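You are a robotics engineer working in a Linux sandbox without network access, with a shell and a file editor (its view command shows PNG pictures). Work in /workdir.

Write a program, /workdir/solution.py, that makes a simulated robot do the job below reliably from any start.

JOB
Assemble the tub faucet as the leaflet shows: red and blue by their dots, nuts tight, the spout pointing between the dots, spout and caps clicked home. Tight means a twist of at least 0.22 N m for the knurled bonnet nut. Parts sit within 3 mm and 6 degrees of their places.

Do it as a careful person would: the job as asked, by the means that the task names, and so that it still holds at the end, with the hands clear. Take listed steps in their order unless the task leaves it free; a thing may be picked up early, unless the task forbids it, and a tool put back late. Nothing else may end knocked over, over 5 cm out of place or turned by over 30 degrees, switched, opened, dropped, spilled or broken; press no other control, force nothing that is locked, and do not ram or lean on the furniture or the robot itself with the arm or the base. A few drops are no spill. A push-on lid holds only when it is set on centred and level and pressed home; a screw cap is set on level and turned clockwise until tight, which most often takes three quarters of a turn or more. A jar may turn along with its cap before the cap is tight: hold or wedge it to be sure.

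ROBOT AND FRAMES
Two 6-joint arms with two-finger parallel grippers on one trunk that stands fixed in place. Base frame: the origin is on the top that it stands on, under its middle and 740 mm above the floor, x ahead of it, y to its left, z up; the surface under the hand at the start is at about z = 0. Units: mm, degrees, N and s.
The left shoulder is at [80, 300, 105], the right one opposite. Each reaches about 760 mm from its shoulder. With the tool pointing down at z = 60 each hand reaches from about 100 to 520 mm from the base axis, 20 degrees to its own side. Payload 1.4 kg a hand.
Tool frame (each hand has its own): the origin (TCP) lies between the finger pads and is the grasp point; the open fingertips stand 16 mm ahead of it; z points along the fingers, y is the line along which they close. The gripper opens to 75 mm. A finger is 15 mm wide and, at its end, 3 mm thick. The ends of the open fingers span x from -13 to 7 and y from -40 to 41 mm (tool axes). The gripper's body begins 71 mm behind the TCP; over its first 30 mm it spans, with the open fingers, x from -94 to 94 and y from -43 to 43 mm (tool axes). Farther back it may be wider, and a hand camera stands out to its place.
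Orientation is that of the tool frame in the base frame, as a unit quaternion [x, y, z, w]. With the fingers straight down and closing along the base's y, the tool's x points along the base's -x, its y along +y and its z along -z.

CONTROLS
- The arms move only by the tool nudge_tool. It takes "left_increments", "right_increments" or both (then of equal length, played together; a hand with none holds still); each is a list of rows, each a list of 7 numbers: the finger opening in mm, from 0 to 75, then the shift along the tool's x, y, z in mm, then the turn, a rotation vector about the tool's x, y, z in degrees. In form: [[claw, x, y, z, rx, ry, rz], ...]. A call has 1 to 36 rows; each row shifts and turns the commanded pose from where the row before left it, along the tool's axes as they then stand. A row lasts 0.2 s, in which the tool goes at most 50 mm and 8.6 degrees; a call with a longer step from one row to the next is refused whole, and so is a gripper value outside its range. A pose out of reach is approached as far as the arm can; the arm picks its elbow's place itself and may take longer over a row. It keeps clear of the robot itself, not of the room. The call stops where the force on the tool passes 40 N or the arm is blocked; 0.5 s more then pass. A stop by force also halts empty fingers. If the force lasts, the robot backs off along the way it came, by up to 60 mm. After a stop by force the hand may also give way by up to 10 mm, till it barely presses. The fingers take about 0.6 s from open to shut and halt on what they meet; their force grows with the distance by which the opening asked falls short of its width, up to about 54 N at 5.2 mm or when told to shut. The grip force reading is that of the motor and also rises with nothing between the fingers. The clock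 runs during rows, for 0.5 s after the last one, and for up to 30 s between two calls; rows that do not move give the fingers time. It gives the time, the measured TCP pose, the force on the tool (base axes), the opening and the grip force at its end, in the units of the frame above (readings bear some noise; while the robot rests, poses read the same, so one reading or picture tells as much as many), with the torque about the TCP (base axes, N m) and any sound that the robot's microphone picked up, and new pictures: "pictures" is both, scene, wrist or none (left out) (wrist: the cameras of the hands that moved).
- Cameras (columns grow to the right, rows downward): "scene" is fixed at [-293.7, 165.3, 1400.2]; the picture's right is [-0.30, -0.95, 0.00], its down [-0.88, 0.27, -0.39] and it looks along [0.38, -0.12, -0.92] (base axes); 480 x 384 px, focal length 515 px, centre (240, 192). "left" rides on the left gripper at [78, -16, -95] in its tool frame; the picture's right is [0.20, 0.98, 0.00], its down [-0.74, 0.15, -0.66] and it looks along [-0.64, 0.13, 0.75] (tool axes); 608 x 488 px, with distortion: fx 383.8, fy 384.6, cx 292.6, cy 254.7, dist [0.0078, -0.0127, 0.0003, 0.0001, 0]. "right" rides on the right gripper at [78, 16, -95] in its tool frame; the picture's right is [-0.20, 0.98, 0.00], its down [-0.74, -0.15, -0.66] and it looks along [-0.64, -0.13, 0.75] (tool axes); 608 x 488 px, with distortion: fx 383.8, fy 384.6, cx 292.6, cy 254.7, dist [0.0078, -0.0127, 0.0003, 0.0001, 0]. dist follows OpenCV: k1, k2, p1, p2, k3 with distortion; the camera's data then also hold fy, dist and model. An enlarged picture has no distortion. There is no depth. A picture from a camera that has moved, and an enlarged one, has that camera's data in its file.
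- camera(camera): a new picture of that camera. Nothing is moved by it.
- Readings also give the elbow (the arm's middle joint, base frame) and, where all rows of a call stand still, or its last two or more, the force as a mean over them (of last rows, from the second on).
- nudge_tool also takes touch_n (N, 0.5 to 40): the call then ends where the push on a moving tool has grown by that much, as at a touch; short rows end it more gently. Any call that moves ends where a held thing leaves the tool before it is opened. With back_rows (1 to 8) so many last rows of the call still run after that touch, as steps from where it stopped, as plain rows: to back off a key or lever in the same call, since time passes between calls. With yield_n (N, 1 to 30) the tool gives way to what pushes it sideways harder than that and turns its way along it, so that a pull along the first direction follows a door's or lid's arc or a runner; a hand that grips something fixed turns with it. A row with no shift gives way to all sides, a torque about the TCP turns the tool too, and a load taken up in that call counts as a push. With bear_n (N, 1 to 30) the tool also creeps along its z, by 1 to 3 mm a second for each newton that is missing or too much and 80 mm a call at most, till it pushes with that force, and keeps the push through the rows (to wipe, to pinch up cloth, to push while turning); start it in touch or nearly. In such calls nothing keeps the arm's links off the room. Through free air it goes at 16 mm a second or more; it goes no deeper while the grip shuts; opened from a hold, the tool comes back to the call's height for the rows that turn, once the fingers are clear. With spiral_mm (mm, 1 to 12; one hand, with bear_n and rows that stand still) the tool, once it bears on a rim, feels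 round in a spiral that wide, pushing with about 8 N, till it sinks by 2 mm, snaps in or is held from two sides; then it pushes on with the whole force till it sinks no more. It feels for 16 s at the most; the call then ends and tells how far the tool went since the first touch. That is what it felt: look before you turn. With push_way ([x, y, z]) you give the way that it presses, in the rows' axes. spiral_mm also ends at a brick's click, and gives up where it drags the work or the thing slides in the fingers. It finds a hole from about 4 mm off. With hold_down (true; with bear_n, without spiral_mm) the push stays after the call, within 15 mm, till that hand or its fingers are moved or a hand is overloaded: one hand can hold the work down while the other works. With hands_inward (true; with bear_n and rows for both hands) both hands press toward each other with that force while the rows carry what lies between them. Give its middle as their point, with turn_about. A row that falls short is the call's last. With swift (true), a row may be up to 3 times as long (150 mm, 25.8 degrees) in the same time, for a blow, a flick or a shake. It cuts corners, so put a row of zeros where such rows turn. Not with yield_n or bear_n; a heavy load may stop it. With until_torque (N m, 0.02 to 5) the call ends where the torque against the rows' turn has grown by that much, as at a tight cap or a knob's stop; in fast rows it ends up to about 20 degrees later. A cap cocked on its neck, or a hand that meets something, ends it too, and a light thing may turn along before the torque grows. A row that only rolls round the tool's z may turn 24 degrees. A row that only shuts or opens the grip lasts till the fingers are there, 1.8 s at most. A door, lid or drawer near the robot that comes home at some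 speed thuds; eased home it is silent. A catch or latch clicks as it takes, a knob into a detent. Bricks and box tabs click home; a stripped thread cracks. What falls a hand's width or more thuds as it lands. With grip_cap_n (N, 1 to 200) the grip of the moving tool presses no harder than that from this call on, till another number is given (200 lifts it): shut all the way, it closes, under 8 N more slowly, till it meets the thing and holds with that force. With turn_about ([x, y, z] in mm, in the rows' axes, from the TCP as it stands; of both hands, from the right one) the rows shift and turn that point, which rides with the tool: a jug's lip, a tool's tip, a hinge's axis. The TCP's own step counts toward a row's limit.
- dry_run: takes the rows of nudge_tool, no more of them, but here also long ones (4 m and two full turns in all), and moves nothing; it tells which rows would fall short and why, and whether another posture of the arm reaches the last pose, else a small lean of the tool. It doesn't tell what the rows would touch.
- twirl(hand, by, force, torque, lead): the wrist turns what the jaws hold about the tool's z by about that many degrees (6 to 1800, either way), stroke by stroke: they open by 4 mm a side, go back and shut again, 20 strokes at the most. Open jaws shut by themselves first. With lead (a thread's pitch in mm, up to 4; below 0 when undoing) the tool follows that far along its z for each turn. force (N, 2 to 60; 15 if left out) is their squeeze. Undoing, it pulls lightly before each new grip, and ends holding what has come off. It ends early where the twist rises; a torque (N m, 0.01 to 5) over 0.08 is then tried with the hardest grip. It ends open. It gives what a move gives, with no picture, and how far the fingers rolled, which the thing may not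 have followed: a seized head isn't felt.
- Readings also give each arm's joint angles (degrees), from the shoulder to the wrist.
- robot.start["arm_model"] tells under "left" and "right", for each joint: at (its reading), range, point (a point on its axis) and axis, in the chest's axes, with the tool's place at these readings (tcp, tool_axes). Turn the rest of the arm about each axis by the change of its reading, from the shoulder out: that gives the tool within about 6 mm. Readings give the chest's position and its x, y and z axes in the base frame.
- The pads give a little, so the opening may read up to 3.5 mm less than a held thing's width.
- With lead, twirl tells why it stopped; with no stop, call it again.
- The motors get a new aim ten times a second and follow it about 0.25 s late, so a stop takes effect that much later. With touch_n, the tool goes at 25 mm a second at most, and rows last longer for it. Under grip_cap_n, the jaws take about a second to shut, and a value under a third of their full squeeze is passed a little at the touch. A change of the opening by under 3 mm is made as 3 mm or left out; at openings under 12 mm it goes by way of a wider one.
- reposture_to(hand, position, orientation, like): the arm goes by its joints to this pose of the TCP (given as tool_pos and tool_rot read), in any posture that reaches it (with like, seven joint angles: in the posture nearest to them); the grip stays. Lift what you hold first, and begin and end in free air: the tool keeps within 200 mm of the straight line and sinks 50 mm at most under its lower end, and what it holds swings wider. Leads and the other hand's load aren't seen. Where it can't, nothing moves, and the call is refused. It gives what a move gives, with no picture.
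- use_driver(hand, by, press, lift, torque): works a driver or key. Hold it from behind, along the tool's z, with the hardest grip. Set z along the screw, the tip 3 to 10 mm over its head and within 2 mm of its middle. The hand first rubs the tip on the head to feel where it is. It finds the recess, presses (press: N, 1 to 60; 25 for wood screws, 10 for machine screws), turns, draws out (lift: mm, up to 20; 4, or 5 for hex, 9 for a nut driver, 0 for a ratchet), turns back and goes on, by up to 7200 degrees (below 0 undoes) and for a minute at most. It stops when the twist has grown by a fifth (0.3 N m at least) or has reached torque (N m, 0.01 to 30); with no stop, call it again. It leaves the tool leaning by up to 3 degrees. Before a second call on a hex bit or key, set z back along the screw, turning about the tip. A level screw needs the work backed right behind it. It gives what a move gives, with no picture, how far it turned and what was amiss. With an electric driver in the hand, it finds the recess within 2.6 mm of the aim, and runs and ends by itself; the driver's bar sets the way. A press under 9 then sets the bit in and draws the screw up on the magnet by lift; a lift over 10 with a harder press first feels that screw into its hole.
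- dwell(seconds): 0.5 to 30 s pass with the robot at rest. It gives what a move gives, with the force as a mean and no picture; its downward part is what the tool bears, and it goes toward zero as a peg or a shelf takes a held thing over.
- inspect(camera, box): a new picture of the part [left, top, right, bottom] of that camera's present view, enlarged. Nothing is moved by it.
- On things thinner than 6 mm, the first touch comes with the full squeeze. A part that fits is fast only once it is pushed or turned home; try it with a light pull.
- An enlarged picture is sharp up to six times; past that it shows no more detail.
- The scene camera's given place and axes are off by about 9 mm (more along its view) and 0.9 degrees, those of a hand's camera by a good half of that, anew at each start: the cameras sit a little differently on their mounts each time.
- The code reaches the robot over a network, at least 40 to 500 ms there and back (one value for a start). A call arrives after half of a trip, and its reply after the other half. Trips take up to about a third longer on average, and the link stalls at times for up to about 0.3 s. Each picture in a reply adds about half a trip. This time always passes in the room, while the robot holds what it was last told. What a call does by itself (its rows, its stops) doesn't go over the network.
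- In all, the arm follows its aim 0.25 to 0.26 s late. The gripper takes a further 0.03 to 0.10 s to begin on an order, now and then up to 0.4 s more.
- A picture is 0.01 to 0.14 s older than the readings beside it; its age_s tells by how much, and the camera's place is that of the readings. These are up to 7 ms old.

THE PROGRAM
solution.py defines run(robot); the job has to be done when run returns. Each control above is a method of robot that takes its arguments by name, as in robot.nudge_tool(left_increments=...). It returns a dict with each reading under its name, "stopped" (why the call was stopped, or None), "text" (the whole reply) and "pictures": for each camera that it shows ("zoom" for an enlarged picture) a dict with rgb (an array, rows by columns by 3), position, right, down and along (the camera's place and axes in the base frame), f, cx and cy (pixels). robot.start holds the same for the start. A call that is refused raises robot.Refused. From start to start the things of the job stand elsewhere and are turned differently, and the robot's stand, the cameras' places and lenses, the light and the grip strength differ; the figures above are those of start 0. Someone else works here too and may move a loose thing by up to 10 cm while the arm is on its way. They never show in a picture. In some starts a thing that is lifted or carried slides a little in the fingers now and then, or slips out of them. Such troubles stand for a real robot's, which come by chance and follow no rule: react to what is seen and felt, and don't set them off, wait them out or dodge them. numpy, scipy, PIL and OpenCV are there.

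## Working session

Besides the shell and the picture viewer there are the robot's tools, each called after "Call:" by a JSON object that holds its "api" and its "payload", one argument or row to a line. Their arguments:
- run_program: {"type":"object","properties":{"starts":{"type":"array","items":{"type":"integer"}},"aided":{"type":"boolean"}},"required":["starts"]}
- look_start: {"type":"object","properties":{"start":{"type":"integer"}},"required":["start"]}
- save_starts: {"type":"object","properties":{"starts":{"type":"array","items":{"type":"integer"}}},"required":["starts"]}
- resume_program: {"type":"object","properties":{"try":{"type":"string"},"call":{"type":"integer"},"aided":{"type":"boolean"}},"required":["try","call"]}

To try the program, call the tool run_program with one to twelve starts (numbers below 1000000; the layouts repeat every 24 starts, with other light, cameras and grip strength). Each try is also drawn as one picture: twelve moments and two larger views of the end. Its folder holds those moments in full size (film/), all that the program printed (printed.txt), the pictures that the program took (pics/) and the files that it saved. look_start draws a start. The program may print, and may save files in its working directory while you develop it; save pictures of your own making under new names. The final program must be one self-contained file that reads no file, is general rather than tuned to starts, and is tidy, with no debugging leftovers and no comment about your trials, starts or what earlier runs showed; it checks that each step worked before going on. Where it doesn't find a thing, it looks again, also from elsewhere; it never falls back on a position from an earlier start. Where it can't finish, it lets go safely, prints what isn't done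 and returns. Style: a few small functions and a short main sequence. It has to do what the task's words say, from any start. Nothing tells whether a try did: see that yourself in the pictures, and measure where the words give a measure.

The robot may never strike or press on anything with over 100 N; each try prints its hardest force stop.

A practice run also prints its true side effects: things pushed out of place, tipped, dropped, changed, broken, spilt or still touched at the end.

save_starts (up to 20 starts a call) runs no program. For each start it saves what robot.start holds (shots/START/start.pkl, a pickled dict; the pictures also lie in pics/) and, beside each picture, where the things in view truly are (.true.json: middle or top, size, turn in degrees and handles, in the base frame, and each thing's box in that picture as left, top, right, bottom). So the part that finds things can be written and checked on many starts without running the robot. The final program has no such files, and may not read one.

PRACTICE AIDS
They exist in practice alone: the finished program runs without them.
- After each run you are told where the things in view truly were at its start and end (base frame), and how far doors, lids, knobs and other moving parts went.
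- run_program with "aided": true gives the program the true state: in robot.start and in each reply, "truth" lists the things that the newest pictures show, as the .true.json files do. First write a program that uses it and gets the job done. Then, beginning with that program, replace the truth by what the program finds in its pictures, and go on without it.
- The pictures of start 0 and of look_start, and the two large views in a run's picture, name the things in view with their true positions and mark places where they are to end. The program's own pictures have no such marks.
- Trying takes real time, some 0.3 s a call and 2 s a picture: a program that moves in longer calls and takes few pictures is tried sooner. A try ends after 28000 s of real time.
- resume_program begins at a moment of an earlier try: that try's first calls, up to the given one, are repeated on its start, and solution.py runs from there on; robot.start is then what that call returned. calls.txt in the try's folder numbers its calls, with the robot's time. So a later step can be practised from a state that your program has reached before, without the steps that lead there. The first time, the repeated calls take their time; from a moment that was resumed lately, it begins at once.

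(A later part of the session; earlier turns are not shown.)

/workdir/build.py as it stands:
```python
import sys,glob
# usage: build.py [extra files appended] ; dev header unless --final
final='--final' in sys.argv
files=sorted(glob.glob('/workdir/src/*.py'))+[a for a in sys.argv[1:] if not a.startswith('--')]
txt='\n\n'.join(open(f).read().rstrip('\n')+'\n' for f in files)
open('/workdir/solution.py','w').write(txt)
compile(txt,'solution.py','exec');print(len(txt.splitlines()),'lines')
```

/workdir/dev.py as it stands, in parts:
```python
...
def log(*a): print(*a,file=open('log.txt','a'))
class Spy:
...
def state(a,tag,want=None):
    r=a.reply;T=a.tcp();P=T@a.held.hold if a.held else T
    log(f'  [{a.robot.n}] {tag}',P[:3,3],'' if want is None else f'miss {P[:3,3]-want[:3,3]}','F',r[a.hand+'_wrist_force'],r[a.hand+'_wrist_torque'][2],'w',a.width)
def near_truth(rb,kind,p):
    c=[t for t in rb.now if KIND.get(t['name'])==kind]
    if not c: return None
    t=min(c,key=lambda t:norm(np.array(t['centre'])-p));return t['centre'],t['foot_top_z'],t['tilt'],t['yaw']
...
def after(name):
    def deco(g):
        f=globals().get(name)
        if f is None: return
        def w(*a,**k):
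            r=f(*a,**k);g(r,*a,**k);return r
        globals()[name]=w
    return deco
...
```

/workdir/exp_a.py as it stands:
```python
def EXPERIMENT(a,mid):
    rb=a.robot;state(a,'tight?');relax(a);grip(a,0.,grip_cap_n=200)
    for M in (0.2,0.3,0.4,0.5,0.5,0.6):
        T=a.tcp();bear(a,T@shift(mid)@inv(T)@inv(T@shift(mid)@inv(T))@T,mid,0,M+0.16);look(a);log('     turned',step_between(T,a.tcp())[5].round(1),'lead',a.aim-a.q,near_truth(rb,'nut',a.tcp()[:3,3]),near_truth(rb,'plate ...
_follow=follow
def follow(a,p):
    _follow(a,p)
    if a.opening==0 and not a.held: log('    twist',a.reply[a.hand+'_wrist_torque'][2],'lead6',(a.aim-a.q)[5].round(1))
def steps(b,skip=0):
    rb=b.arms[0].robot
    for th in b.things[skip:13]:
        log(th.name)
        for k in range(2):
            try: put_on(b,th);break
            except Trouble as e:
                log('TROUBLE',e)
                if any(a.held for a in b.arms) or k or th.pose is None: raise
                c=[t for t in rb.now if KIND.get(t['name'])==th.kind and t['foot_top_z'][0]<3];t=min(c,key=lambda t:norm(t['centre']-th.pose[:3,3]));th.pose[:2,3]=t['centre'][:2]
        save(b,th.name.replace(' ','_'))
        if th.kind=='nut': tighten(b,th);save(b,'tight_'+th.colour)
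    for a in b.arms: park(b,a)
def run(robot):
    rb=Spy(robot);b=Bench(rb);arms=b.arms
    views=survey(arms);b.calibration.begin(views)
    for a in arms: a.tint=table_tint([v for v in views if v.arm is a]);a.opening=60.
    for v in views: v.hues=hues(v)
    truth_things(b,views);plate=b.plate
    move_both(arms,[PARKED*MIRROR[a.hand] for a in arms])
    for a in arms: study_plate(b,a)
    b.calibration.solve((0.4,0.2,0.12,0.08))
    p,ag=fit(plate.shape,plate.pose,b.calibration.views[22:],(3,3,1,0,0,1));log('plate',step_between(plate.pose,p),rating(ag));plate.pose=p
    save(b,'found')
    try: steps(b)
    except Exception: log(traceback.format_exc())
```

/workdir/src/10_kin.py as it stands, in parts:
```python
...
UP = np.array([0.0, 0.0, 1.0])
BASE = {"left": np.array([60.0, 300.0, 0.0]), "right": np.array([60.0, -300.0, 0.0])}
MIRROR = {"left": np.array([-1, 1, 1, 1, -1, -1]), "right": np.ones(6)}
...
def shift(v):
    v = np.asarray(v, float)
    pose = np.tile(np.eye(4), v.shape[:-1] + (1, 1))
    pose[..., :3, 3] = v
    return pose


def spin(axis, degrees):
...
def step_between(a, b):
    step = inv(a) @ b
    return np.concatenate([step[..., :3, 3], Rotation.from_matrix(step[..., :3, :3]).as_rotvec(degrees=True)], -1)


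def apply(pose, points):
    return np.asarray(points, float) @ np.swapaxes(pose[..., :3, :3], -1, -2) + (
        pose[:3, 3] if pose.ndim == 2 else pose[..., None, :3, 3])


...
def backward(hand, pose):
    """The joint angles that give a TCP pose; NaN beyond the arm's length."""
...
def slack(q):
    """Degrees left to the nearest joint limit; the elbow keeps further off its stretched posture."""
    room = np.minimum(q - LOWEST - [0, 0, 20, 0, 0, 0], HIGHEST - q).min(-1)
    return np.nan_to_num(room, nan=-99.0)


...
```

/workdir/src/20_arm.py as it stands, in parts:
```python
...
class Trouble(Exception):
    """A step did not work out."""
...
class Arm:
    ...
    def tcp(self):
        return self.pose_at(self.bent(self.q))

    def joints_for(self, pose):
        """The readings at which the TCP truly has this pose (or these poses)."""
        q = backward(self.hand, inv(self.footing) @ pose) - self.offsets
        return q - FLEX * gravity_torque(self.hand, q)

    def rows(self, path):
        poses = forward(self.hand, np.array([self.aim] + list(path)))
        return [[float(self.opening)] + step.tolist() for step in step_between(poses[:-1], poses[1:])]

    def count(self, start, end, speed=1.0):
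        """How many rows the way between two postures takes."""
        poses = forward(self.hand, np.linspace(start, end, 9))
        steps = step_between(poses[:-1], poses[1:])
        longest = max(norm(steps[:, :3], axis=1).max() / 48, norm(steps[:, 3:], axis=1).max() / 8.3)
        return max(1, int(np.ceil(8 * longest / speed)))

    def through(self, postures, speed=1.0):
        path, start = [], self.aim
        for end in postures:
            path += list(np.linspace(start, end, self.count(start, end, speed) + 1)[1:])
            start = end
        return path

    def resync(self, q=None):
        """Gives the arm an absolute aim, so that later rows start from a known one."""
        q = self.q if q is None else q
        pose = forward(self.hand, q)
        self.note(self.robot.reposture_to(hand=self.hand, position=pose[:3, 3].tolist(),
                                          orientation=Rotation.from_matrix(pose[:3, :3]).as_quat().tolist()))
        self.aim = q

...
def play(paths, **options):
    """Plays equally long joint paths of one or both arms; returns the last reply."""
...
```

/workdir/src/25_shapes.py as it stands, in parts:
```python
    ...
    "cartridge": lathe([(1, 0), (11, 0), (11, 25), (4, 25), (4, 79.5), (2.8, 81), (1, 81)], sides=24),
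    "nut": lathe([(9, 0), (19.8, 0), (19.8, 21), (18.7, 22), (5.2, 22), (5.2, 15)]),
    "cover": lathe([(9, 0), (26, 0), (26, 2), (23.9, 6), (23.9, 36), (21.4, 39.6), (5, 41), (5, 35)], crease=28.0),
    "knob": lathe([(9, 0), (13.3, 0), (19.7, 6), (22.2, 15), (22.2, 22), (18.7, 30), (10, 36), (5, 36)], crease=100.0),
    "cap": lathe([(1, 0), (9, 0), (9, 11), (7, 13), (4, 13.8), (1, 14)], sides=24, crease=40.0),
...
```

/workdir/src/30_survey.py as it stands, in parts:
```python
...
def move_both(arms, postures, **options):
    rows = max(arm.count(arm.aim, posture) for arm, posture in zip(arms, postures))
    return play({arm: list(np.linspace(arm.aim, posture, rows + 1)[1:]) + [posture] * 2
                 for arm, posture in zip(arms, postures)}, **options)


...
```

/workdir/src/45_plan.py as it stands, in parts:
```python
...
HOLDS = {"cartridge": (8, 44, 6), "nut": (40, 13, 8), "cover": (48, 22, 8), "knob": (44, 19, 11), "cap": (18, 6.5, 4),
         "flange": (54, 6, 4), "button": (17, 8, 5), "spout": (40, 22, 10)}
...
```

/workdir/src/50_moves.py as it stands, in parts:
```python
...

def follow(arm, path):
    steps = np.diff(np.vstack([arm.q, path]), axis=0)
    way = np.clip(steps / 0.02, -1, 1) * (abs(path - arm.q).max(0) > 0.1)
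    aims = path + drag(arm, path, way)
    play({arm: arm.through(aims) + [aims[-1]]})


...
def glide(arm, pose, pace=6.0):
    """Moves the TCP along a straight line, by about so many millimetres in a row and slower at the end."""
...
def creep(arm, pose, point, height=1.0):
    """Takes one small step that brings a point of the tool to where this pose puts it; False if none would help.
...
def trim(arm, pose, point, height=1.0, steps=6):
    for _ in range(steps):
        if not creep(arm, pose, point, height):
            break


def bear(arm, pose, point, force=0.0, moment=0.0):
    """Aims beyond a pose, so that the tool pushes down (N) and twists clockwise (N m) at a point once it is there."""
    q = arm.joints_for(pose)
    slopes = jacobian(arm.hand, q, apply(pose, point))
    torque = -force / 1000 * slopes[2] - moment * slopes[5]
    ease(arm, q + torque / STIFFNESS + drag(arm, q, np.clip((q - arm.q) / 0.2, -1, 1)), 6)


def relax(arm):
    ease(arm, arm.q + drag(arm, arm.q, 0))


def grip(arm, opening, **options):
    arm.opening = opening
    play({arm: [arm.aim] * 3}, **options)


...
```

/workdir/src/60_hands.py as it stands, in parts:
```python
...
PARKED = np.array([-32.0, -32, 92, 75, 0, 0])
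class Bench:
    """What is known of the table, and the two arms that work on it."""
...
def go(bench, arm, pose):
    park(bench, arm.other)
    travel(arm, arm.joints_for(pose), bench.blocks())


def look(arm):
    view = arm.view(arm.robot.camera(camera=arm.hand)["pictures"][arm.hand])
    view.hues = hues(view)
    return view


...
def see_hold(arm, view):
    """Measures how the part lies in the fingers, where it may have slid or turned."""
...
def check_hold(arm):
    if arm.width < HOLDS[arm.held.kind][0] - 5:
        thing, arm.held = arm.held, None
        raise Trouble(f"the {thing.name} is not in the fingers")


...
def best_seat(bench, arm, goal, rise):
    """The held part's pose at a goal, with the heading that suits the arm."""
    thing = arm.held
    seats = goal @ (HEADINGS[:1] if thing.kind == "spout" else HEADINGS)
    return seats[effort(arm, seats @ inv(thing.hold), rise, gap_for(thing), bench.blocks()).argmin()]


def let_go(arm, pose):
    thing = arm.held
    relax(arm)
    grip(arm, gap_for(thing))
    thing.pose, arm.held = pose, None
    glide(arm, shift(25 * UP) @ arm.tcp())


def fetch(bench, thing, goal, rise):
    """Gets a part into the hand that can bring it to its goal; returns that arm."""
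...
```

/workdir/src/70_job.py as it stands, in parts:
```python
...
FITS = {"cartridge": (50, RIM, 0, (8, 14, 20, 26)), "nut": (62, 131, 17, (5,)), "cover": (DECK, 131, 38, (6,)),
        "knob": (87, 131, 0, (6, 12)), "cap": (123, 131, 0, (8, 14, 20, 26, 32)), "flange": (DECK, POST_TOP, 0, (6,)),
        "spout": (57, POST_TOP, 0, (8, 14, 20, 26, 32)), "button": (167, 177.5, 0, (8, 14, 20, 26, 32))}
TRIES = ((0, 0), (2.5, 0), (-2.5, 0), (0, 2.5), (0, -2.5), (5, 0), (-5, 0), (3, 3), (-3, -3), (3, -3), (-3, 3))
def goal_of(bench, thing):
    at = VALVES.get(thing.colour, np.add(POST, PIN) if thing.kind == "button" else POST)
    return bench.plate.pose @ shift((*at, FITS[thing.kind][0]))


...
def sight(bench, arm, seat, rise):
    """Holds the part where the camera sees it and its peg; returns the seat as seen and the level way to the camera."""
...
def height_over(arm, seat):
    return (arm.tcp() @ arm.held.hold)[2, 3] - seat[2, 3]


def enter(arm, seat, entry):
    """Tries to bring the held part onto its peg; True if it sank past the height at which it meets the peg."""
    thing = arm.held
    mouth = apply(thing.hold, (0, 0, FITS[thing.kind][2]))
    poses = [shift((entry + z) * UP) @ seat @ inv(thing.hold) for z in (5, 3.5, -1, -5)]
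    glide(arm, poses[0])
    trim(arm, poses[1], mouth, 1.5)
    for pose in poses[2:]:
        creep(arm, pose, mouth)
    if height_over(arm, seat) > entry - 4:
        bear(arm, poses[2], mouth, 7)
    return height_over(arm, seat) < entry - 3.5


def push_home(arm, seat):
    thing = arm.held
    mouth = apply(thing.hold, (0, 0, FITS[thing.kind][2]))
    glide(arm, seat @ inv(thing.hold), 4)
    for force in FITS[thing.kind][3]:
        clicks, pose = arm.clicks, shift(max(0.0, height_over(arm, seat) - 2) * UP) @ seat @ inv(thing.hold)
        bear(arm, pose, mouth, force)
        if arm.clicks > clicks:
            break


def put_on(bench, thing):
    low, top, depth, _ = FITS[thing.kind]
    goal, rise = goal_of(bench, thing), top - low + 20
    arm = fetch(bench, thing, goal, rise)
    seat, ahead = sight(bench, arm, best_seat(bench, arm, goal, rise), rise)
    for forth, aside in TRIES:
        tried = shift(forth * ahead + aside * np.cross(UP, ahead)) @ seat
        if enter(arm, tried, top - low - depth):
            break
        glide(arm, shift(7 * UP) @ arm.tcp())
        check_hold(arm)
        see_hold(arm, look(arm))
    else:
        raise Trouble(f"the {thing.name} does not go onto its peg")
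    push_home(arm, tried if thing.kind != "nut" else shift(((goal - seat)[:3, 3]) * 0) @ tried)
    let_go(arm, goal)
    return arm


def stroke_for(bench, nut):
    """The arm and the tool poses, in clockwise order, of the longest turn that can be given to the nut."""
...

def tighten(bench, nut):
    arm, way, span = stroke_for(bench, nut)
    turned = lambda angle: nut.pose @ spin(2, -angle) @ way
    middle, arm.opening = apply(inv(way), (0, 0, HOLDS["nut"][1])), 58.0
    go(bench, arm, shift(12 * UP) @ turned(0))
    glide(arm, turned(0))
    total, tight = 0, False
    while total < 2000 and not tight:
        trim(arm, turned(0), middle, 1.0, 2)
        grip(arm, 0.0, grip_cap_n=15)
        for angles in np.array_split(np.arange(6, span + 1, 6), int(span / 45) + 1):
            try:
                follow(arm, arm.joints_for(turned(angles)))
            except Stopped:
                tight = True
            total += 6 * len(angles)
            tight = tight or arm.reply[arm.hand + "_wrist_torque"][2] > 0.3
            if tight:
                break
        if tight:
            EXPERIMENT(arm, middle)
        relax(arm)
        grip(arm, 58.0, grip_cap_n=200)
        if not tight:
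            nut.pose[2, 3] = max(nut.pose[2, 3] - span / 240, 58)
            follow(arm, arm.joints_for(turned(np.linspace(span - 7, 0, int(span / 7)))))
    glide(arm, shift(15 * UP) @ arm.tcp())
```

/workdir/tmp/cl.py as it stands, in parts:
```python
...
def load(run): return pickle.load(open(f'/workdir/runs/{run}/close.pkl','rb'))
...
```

View /workdir/tmp/a.png

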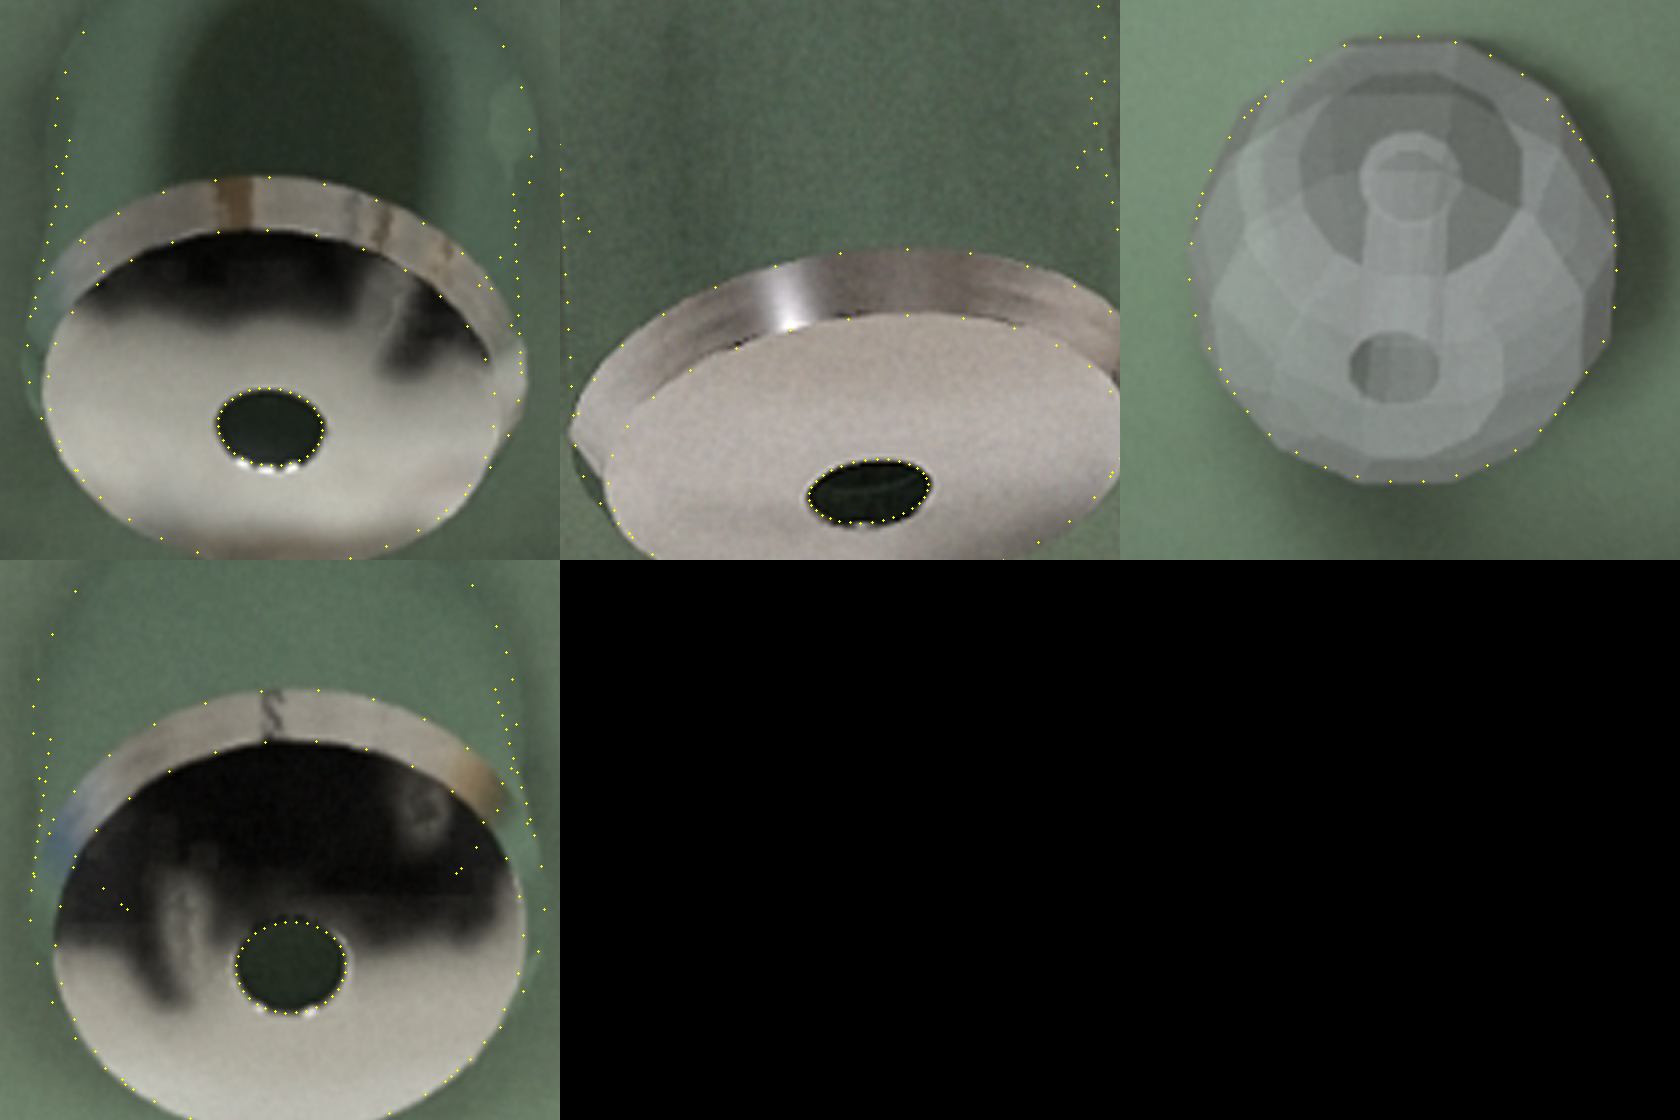

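```bash
cd /workdir && cat > tmp/ed.py <<'E'
def sub(f,a,b):
    f='/workdir/'+f;s=open(f).read();assert s.count(a)==1,(f,a[:60],s.count(a));open(f,'w').write(s.replace(a,b))
def func(f,name,new):
    """replace top-level def/class `name` by new text"""
    import re
    f='/workdir/'+f;s=open(f).read();m=re.search(r'^(def|class) '+name+r'\b.*?(?=^\S|\Z)',s,re.S|re.M)
    m=re.search(r'^(?:def|class) '+name+r'\b[^\n]*\n(?:(?:[ \t][^\n]*)?\n)*',s,re.M);assert m,(f,name)
    open(f,'w').write((s[:m.start()]+(new.strip('\n')+'\n\n\n' if new.strip() else '')+s[m.end():]).rstrip('\n')+'\n')
E
python3 - <<'E'
import sys;sys.path.insert(0,'/workdir/tmp');from ed import *
sub('src/25_shapes.py','(26, 0), (26, 2), (23.9, 6), (23.9, 36), (21.4, 39.6), (5, 41), (5, 35)]','(26, 0), (26, 2), (24.5, 6), (24.5, 36), (21.9, 39.7), (5, 41), (5, 35)]')
sub('src/25_shapes.py','(13.3, 0), (19.7, 6), (22.2, 15), (22.2, 22), (18.7, 30), (10, 36), (5, 36)]','(13.5, 0), (20, 6), (22.5, 15), (22.5, 22), (19, 30), (10.2, 36), (5, 36)]')
sub('src/25_shapes.py','(19.8, 0), (19.8, 21), (18.7, 22)','(19.7, 0), (19.7, 21), (18.6, 22)')
sub('src/70_job.py','"knob": (87, 131, 0, (6, 12))','"knob": (87, 131, 0, (8, 14, 20, 26, 32))')
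func('src/70_job.py','enter','''
def enter(arm, seat, entry):
    """Tries to bring the held part onto its peg; True if it sank past the height at which it meets the peg."""
    thing = arm.held
    mouth = apply(thing.hold, (0, 0, FITS[thing.kind][2]))
    poses = [shift(z * UP) @ seat @ inv(thing.hold) for z in (height_over(arm, seat), entry + 5, entry + 3.5, entry - 1, entry - 6)]
    if poses[0][2, 3] > poses[1][2, 3] + 8:
        glide(arm, poses[0])
    glide(arm, poses[1])
    trim(arm, poses[2], mouth, 1.5)
    for pose in poses[3:]:
        creep(arm, pose, mouth)
    if height_over(arm, seat) > entry - 3:
        bear(arm, poses[3], mouth, 7)
    return height_over(arm, seat) < entry - 1.5
''')
func('src/70_job.py','push_home','''
def push_home(arm, seat):
    thing, clicks = arm.held, arm.clicks
    mouth, forces = apply(thing.hold, (0, 0, FITS[thing.kind][2])), FITS[thing.kind][3]
    if len(forces) == 1:
        glide(arm, seat @ inv(thing.hold), 4)
    for force in forces:
        for _ in range(8):
            before = height_over(arm, seat)
            bear(arm, shift(max(0.0, before - 2) * UP) @ seat @ inv(thing.hold), mouth, force)
            if arm.clicks > clicks:
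                return True
            if before - height_over(arm, seat) < 1.5:
                break
    return height_over(arm, seat) < 3
''')
func('src/70_job.py','put_on','''
def put_on(bench, thing):
    low, top, depth, _ = FITS[thing.kind]
    goal, rise, entry = goal_of(bench, thing), top - low + 20, top - low - depth
    arm = fetch(bench, thing, goal, rise)
    seat, ahead = sight(bench, arm, best_seat(bench, arm, goal, rise), rise)
    for forth, aside in TRIES:
        tried = shift(forth * ahead + aside * np.cross(UP, ahead)) @ seat
        if enter(arm, tried, entry):
            push_home(arm, tried)
            if height_over(arm, tried) < entry - 2.5:
                break
        glide(arm, shift((entry + 8) * UP) @ tried @ inv(thing.hold))
        check_hold(arm)
        see_hold(arm, look(arm))
    else:
        raise Trouble(f"the {thing.name} does not go onto its peg")
    let_go(arm, goal)
    return arm
''')
func('src/70_job.py','tighten','''
def tighten(bench, nut):
    arm, way, span = stroke_for(bench, nut)
    middle, arm.opening, total = apply(inv(way), (0, 0, HOLDS["nut"][1])), 58.0, 0

    def turned(angle):
        return shift((*nut.pose[:2, 3], max(62 - total / 240, 58) - 62 + nut.pose[2, 3])) @ inv(shift(nut.pose[:3, 3])) @ nut.pose @ spin(2, -angle) @ way

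    go(bench, arm, shift(12 * UP) @ turned(0))
    glide(arm, turned(0))
    tight = False
    while total < 2000 and not tight:
        trim(arm, turned(0), middle, 1.0, 2)
        grip(arm, 0.0)
        try:
            follow(arm, arm.joints_for(turned(np.arange(0, span + 1, 5.0)[1:])), until_torque=0.25)
        except Stopped:
            tight = EXPERIMENT(arm, middle)
        total += span
        relax(arm)
        grip(arm, 58.0)
        if not tight:
            back = step_between(turned(0), arm.tcp())
            follow(arm, arm.joints_for(turned(np.linspace(norm(back[3:]), 0, int(norm(back[3:]) / 7) + 2)[1:])))
    glide(arm, shift(15 * UP) @ arm.tcp())
''')
sub('src/50_moves.py','def follow(arm, path):','def follow(arm, path, **options):')
sub('src/50_moves.py','play({arm: arm.through(aims) + [aims[-1]]})','play({arm: arm.through(aims) + [aims[-1]]}, **options)')
s=open('/workdir/exp_a.py').read()
s='''def EXPERIMENT(a,mid):
    rb=a.robot;state(a,'tight?');look(a);log('   ',near_truth(rb,'nut',a.tcp()[:3,3]),near_truth(rb,'plate',a.tcp()[:3,3]))
    for M in (0.5,0.7)+((1.0,1.3,1.6,2.0,2.5) if LAYOUT==7 and a.tcp()[1,3]<200 else ()):
        T=a.tcp();bear(a,T,mid,0,M+0.16);look(a);d=step_between(T,a.tcp())[5];log('     turned',d.round(1),'lead',a.aim-a.q,near_truth(rb,'nut',a.tcp()[:3,3]),near_truth(rb,'plate',a.tcp()[:3,3]))
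        if abs(d)>2.5 and M<0.6: return False
    return True
_follow=follow
def follow(a,p,**k):
    _follow(a,p,**k)
    if k: log('    twist',a.reply[a.hand+'_wrist_torque'][2],'lead6',(a.aim-a.q)[5].round(1),'F',a.reply[a.hand+'_wrist_force'],a.width)
def probe(robot):
    rb=Spy(robot);b=Bench(rb);move_both(b.arms,[a.q+[0,-15,0,-4,0,0] for a in b.arms])
    for a in b.arms: a.resync(a.aim)
    move_both(b.arms,[PARKED*MIRROR[a.hand] for a in b.arms]);dice=np.random.default_rng(1);out=[]
    while len(out)<1500:
        a=b.arms[len(out)%2];r=dice.uniform(60,260);t=dice.uniform(-2.6,2.6);p=BASE[a.hand]+[r*np.cos(t),r*np.sin(t),dice.uniform(15,160)]
        if dice.random()<0.3: p=np.array([dice.uniform(-20,200),dice.uniform(-200,200),dice.uniform(15,160)])
        q=backward(a.hand,shift(p)@spin(2,dice.uniform(0,360))@spin(1,180-dice.uniform(-35,35)))
        if slack(q)<1: continue
        mid=np.array([q[0],-10,80,75,0,q[5]]);path=np.vstack([np.linspace(a.aim,mid,5)[1:],np.linspace(mid,q,31)[1:]]);a.opening=float(dice.choice([20,45,75]))
        try: txt=robot.dry_run(**{a.hand+'_increments':a.rows(path)})['text']
        except robot.Refused as e: txt='REFUSED '+str(e)
        out.append((a.hand,path,a.opening,txt))
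    pickle.dump(out,open('probe.pkl','wb'))
'''+s[s.index('def steps'):]
s=s.replace('def run(robot):\n','''def run(robot):
    global LAYOUT
    LAYOUT=min(range(24),key=lambda k:norm(np.array(pickle.load(open(f'/workdir/shots/{k}/start.pkl','rb'))['pictures']['scene']['rgb'],float)-robot.start['pictures']['scene']['rgb']))
    if LAYOUT==0: return probe(robot)
''')
open('/workdir/exp_a.py','w').write(s)
open('/workdir/dev.py','a').write('''def keep(tag,v,a,**k):
    d={x:y for x,y in vars(v).items() if x not in('arm','rgb','room','hues')};d['png']=cv2.imencode('.png',v.rgb)[1];d.update(k);d['tint']=a.tint;d['truth']=a.robot.now
    os.makedirs('views',exist_ok=True);pickle.dump(d,open(f'views/{a.robot.n:04d}_{tag}.pkl','wb'))
@after('see_hold')
def _(r,a,v): keep('hold_'+a.held.kind,v,a,part=v.tcp@a.held.hold,kind=a.held.kind)
@after('settle')
def _(r,th,pose,views,*x):
    if len(views)==1: keep('rest_'+th.kind,views[0],views[0].arm,part=r[1],kind=th.kind);log(f'  [{views[0].arm.robot.n}] settle {r[0]:.2f} moved',(r[1]-pose)[:3,3])
''')
E
python3 build.py dev.py exp_a.py
```

```text
1392 lines
```

Call:
{"api": "run_program", "payload": {
  "starts": [0,7,9,12,14],
  "aided": true
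}}

```text
start 0: the program ran to its end; ended at 341 s after 1504 calls; force stops 0; side effects: none; picture: runs/015_start0/film.png
truly, at the start (base frame, mm): faucet deck plate middle [257.0, 2.0, 43.0], turned 2.0 degrees; valve cartridge middle [159.0, 250.0, 41.0], turned -99.0 degrees; valve cover middle [493.0, -266.0, 21.0], turned -47.0 degrees; crystal knob middle [188.0, 118.0, 18.0], turned -105.0 degrees; valve cartridge middle [109.0, 396.0, 41.0], turned -115.0 degrees; valve cover middle [182.0, -271.0, 21.0], turned -51.0 degrees; crystal knob middle [148.0, -399.0, 18.0], turned 170.0 degrees; spout flange middle [319.0, -392.0, 6.0], turned 33.0 degrees; knurled bonnet nut middle [254.0, -97.0, 11.0], turned -15.0 degrees; index cap middle [302.0, -273.0, 7.0], turned -76.0 degrees; knurled bonnet nut middle [414.0, -236.0, 11.0], turned -105.0 degrees; index cap middle [342.0, -148.0, 7.0], turned -90.0 degrees; arched spout middle [410.0, 451.0, 80.0], turned -96.0 degrees; diverter button middle [241.0, 425.0, 9.0], turned -63.0 degrees; spout holder middle [410.0, 451.0, 44.0], turned -96.0 degrees; leaflet middle [619.0, 69.0, 133.0], turned -98.0 degrees
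truly, at the end (base frame, mm): faucet deck plate middle [257.0, 2.0, 43.0], turned 2.0 degrees; valve cartridge middle [159.0, 250.0, 41.0], turned -99.0 degrees; valve cover middle [493.0, -266.0, 21.0], turned -47.0 degrees; crystal knob middle [188.0, 118.0, 18.0], turned -105.0 degrees; valve cartridge middle [109.0, 396.0, 41.0], turned -115.0 degrees; valve cover middle [182.0, -271.0, 21.0], turned -51.0 degrees; crystal knob middle [148.0, -399.0, 18.0], turned 170.0 degrees; spout flange middle [319.0, -392.0, 6.0], turned 33.0 degrees; knurled bonnet nut middle [254.0, -97.0, 11.0], turned -15.0 degrees; index cap middle [302.0, -273.0, 7.0], turned -76.0 degrees; knurled bonnet nut middle [414.0, -236.0, 11.0], turned -105.0 degrees; index cap middle [342.0, -148.0, 7.0], turned -90.0 degrees; arched spout middle [410.0, 451.0, 80.0], turned -96.0 degrees; spout holder middle [410.0, 451.0, 44.0], turned -96.0 degrees

start 7: the program ran to its end; ended at 1321 s after 561 calls; force stops 0; side effects: none; picture: runs/015_start7/film.png
truly, at the start (base frame, mm): faucet deck plate middle [305.0, 210.0, 43.0], turned -89.0 degrees; valve cartridge middle [192.0, 208.0, 41.0], turned -2.0 degrees; valve cover middle [66.0, 143.0, 21.0], turned 3.0 degrees; crystal knob middle [432.0, 140.0, 18.0], turned 79.0 degrees; valve cartridge middle [410.0, 250.0, 41.0], turned -58.0 degrees; valve cover middle [468.0, -278.0, 21.0], turned -169.0 degrees; crystal knob middle [258.0, -159.0, 18.0], turned 126.0 degrees; knurled bonnet nut middle [165.0, 11.0, 11.0], turned 1.0 degrees; index cap middle [273.0, -92.0, 7.0], turned 164.0 degrees; knurled bonnet nut middle [392.0, -180.0, 11.0], turned -138.0 degrees; index cap middle [444.0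, -30.0, 7.0], turned -111.0 degrees; arched spout middle [409.0, 526.0, 80.0], turned -99.0 degrees; diverter button middle [143.0, 95.0, 9.0], turned -1.0 degrees; spout holder middle [409.0, 526.0, 44.0], turned -99.0 degrees; leaflet middle [612.0, 132.0, 133.0], turned -93.0 degrees
truly, at the end (base frame, mm): faucet deck plate middle [304.0, 211.0, 43.0], turned -89.0 degrees; valve cover middle [301.0, 326.0, 67.0], turned 55.0 degrees; crystal knob middle [302.0, 325.0, 105.0], turned 115.0 degrees; valve cover middle [307.0, 95.0, 67.0], turned -112.0 degrees; crystal knob middle [306.0, 96.0, 106.0], turned 152.0 degrees; spout flange middle [315.0, 211.0, 52.0], turned 92.0 degrees; index cap middle [302.0, 326.0, 130.0], turned -125.0 degrees; index cap middle [306.0, 96.0, 131.0], turned -101.0 degrees; arched spout middle [229.0, 231.0, 59.0], turned -103.0 degrees; spout holder middle [409.0, 526.0, 44.0], turned -99.0 degrees

start 9: the program ran to its end; ended at 712 s after 325 calls; force stops 0; side effects: tf knob1 is still touched; picture: runs/015_start9/film.png
truly, at the start (base frame, mm): faucet deck plate middle [283.0, 110.0, 43.0], turned 177.0 degrees; valve cartridge middle [251.0, 358.0, 41.0], turned 19.0 degrees; valve cover middle [555.0, -164.0, 21.0], turned -115.0 degrees; crystal knob middle [264.0, 259.0, 18.0], turned 18.0 degrees; valve cover middle [131.0, -205.0, 21.0], turned 62.0 degrees; crystal knob middle [378.0, -219.0, 18.0], turned 78.0 degrees; spout flange middle [108.0, -61.0, 6.0], turned -22.0 degrees; knurled bonnet nut middle [222.0, -57.0, 11.0], turned -150.0 degrees; index cap middle [223.0, -135.0, 7.0], turned -71.0 degrees; knurled bonnet nut middle [290.0, -286.0, 11.0], turned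 -77.0 degrees; index cap middle [259.0, -203.0, 7.0], turned -39.0 degrees; arched spout middle [354.0, 519.0, 80.0], turned -94.0 degrees; diverter button middle [203.0, 546.0, 9.0], turned -155.0 degrees; spout holder middle [354.0, 519.0, 44.0], turned -94.0 degrees; leaflet middle [596.0, 117.0, 133.0], turned -91.0 degrees
truly, at the end (base frame, mm): faucet deck plate middle [283.0, 109.0, 43.0], turned 177.0 degrees; valve cartridge middle [398.0, 104.0, 90.0], turned -26.0 degrees; valve cover middle [398.0, 105.0, 67.0], turned -110.0 degrees; crystal knob middle [397.0, 104.0, 105.0], turned -136.0 degrees; valve cartridge middle [168.0, 114.0, 91.0], turned -145.0 degrees; valve cover middle [167.0, 114.0, 68.0], turned 117.0 degrees; crystal knob middle [377.0, -219.0, 65.0], turned 78.0 degrees; spout flange middle [108.0, -61.0, 6.0], turned -22.0 degrees; index cap middle [223.0, -135.0, 7.0], turned -71.0 degrees; index cap middle [259.0, -203.0, 7.0], turned -39.0 degrees; arched spout middle [354.0, 519.0, 80.0], turned -94.0 degrees; diverter button middle [203.0, 546.0, 9.0], turned -155.0 degrees; spout holder middle [354.0, 519.0, 44.0], turned -94.0 degrees; leaflet middle [596.0, 117.0, 133.0], turned -91.0 degrees
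  r = _umath_linalg.det(a, signature=signature)

start 12: the program ran to its end; ended at 590 s after 297 calls; force stops 0; side effects: tf knob1 is still touched; picture: runs/015_start12/film.png
truly, at the start (base frame, mm): faucet deck plate middle [320.0, 218.0, 43.0], turned -93.0 degrees; valve cartridge middle [418.0, 285.0, 41.0], turned -35.0 degrees; valve cover middle [438.0, 144.0, 21.0], turned 88.0 degrees; crystal knob middle [134.0, 95.0, 18.0], turned 179.0 degrees; valve cartridge middle [456.0, 401.0, 41.0], turned 42.0 degrees; valve cover middle [549.0, -103.0, 21.0], turned -159.0 degrees; crystal knob middle [392.0, -187.0, 18.0], turned -26.0 degrees; spout flange middle [548.0, -214.0, 6.0], turned 42.0 degrees; knurled bonnet nut middle [279.0, -93.0, 11.0], turned -115.0 degrees; arched spout middle [375.0, 567.0, 80.0], turned -98.0 degrees; leaflet middle [604.0, 201.0, 133.0], turned -86.0 degrees; spout holder middle [375.0, 567.0, 44.0], turned -98.0 degrees
truly, at the end (base frame, mm): faucet deck plate middle [320.0, 218.0, 43.0], turned -93.0 degrees; valve cartridge middle [326.0, 333.0, 91.0], turned -34.0 degrees; valve cover middle [326.0, 333.0, 69.0], turned 111.0 degrees; crystal knob middle [326.0, 333.0, 107.0], turned -117.0 degrees; valve cover middle [314.0, 104.0, 68.0], turned -117.0 degrees; crystal knob middle [391.0, -188.0, 67.0], turned -26.0 degrees; spout flange middle [548.0, -214.0, 6.0], turned 42.0 degrees; index cap middle [374.0, -130.0, 7.0], turned -53.0 degrees; arched spout middle [375.0, 567.0, 80.0], turned -98.0 degrees; spout holder middle [375.0, 567.0, 44.0], turned -98.0 degrees; leaflet middle [604.0, 201.0, 133.0], turned -86.0 degrees
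  r = _umath_linalg.det(a, signature=signature)

start 14: the program ran to its end; ended at 642 s after 273 calls; force stops 0; side effects: none; picture: runs/015_start14/film.png
truly, at the start (base frame, mm): faucet deck plate middle [239.0, 103.0, 43.0], turned -4.0 degrees; valve cartridge middle [449.0, 211.0, 41.0], turned 92.0 degrees; valve cover middle [154.0, -104.0, 21.0], turned 98.0 degrees; crystal knob middle [421.0, -7.0, 18.0], turned 95.0 degrees; valve cartridge middle [381.0, 238.0, 41.0], turned 163.0 degrees; valve cover middle [242.0, -278.0, 21.0], turned -99.0 degrees; crystal knob middle [442.0, -418.0, 18.0], turned -4.0 degrees; spout flange middle [425.0, -154.0, 6.0], turned 9.0 degrees; knurled bonnet nut middle [347.0, -128.0, 11.0], turned -74.0 degrees; index cap middle [351.0, -315.0, 7.0], turned -90.0 degrees; knurled bonnet nut middle [314.0, -366.0, 11.0], turned -108.0 degrees; index cap middle [338.0, -262.0, 7.0], turned 81.0 degrees; arched spout middle [240.0, 406.0, 80.0], turned -114.0 degrees; spout holder middle [240.0, 406.0, 44.0], turned -114.0 degrees; leaflet middle [643.0, 39.0, 133.0], turned -89.0 degrees
truly, at the end (base frame, mm): faucet deck plate middle [239.0, 102.0, 43.0], turned -4.0 degrees; valve cartridge middle [124.0, 110.0, 90.0], turned 44.0 degrees; valve cover middle [124.0, 111.0, 67.0], turned 92.0 degrees; crystal knob middle [421.0, -7.0, 18.0], turned 95.0 degrees; valve cover middle [242.0, -278.0, 21.0], turned -99.0 degrees; spout flange middle [425.0, -154.0, 6.0], turned 9.0 degrees; knurled bonnet nut middle [124.0, 110.0, 69.0], turned -34.0 degrees; index cap middle [351.0, -315.0, 7.0], turned -90.0 degrees; knurled bonnet nut middle [354.0, 95.0, 73.0], turned -167.0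 degrees; index cap middle [338.0, -262.0, 7.0], turned 81.0 degrees; arched spout middle [240.0, 406.0, 80.0], turned -114.0 degrees; diverter button middle [261.0, 238.0, 9.0], turned -93.0 degrees; spout holder middle [240.0, 406.0, 44.0], turned -114.0 degrees
```

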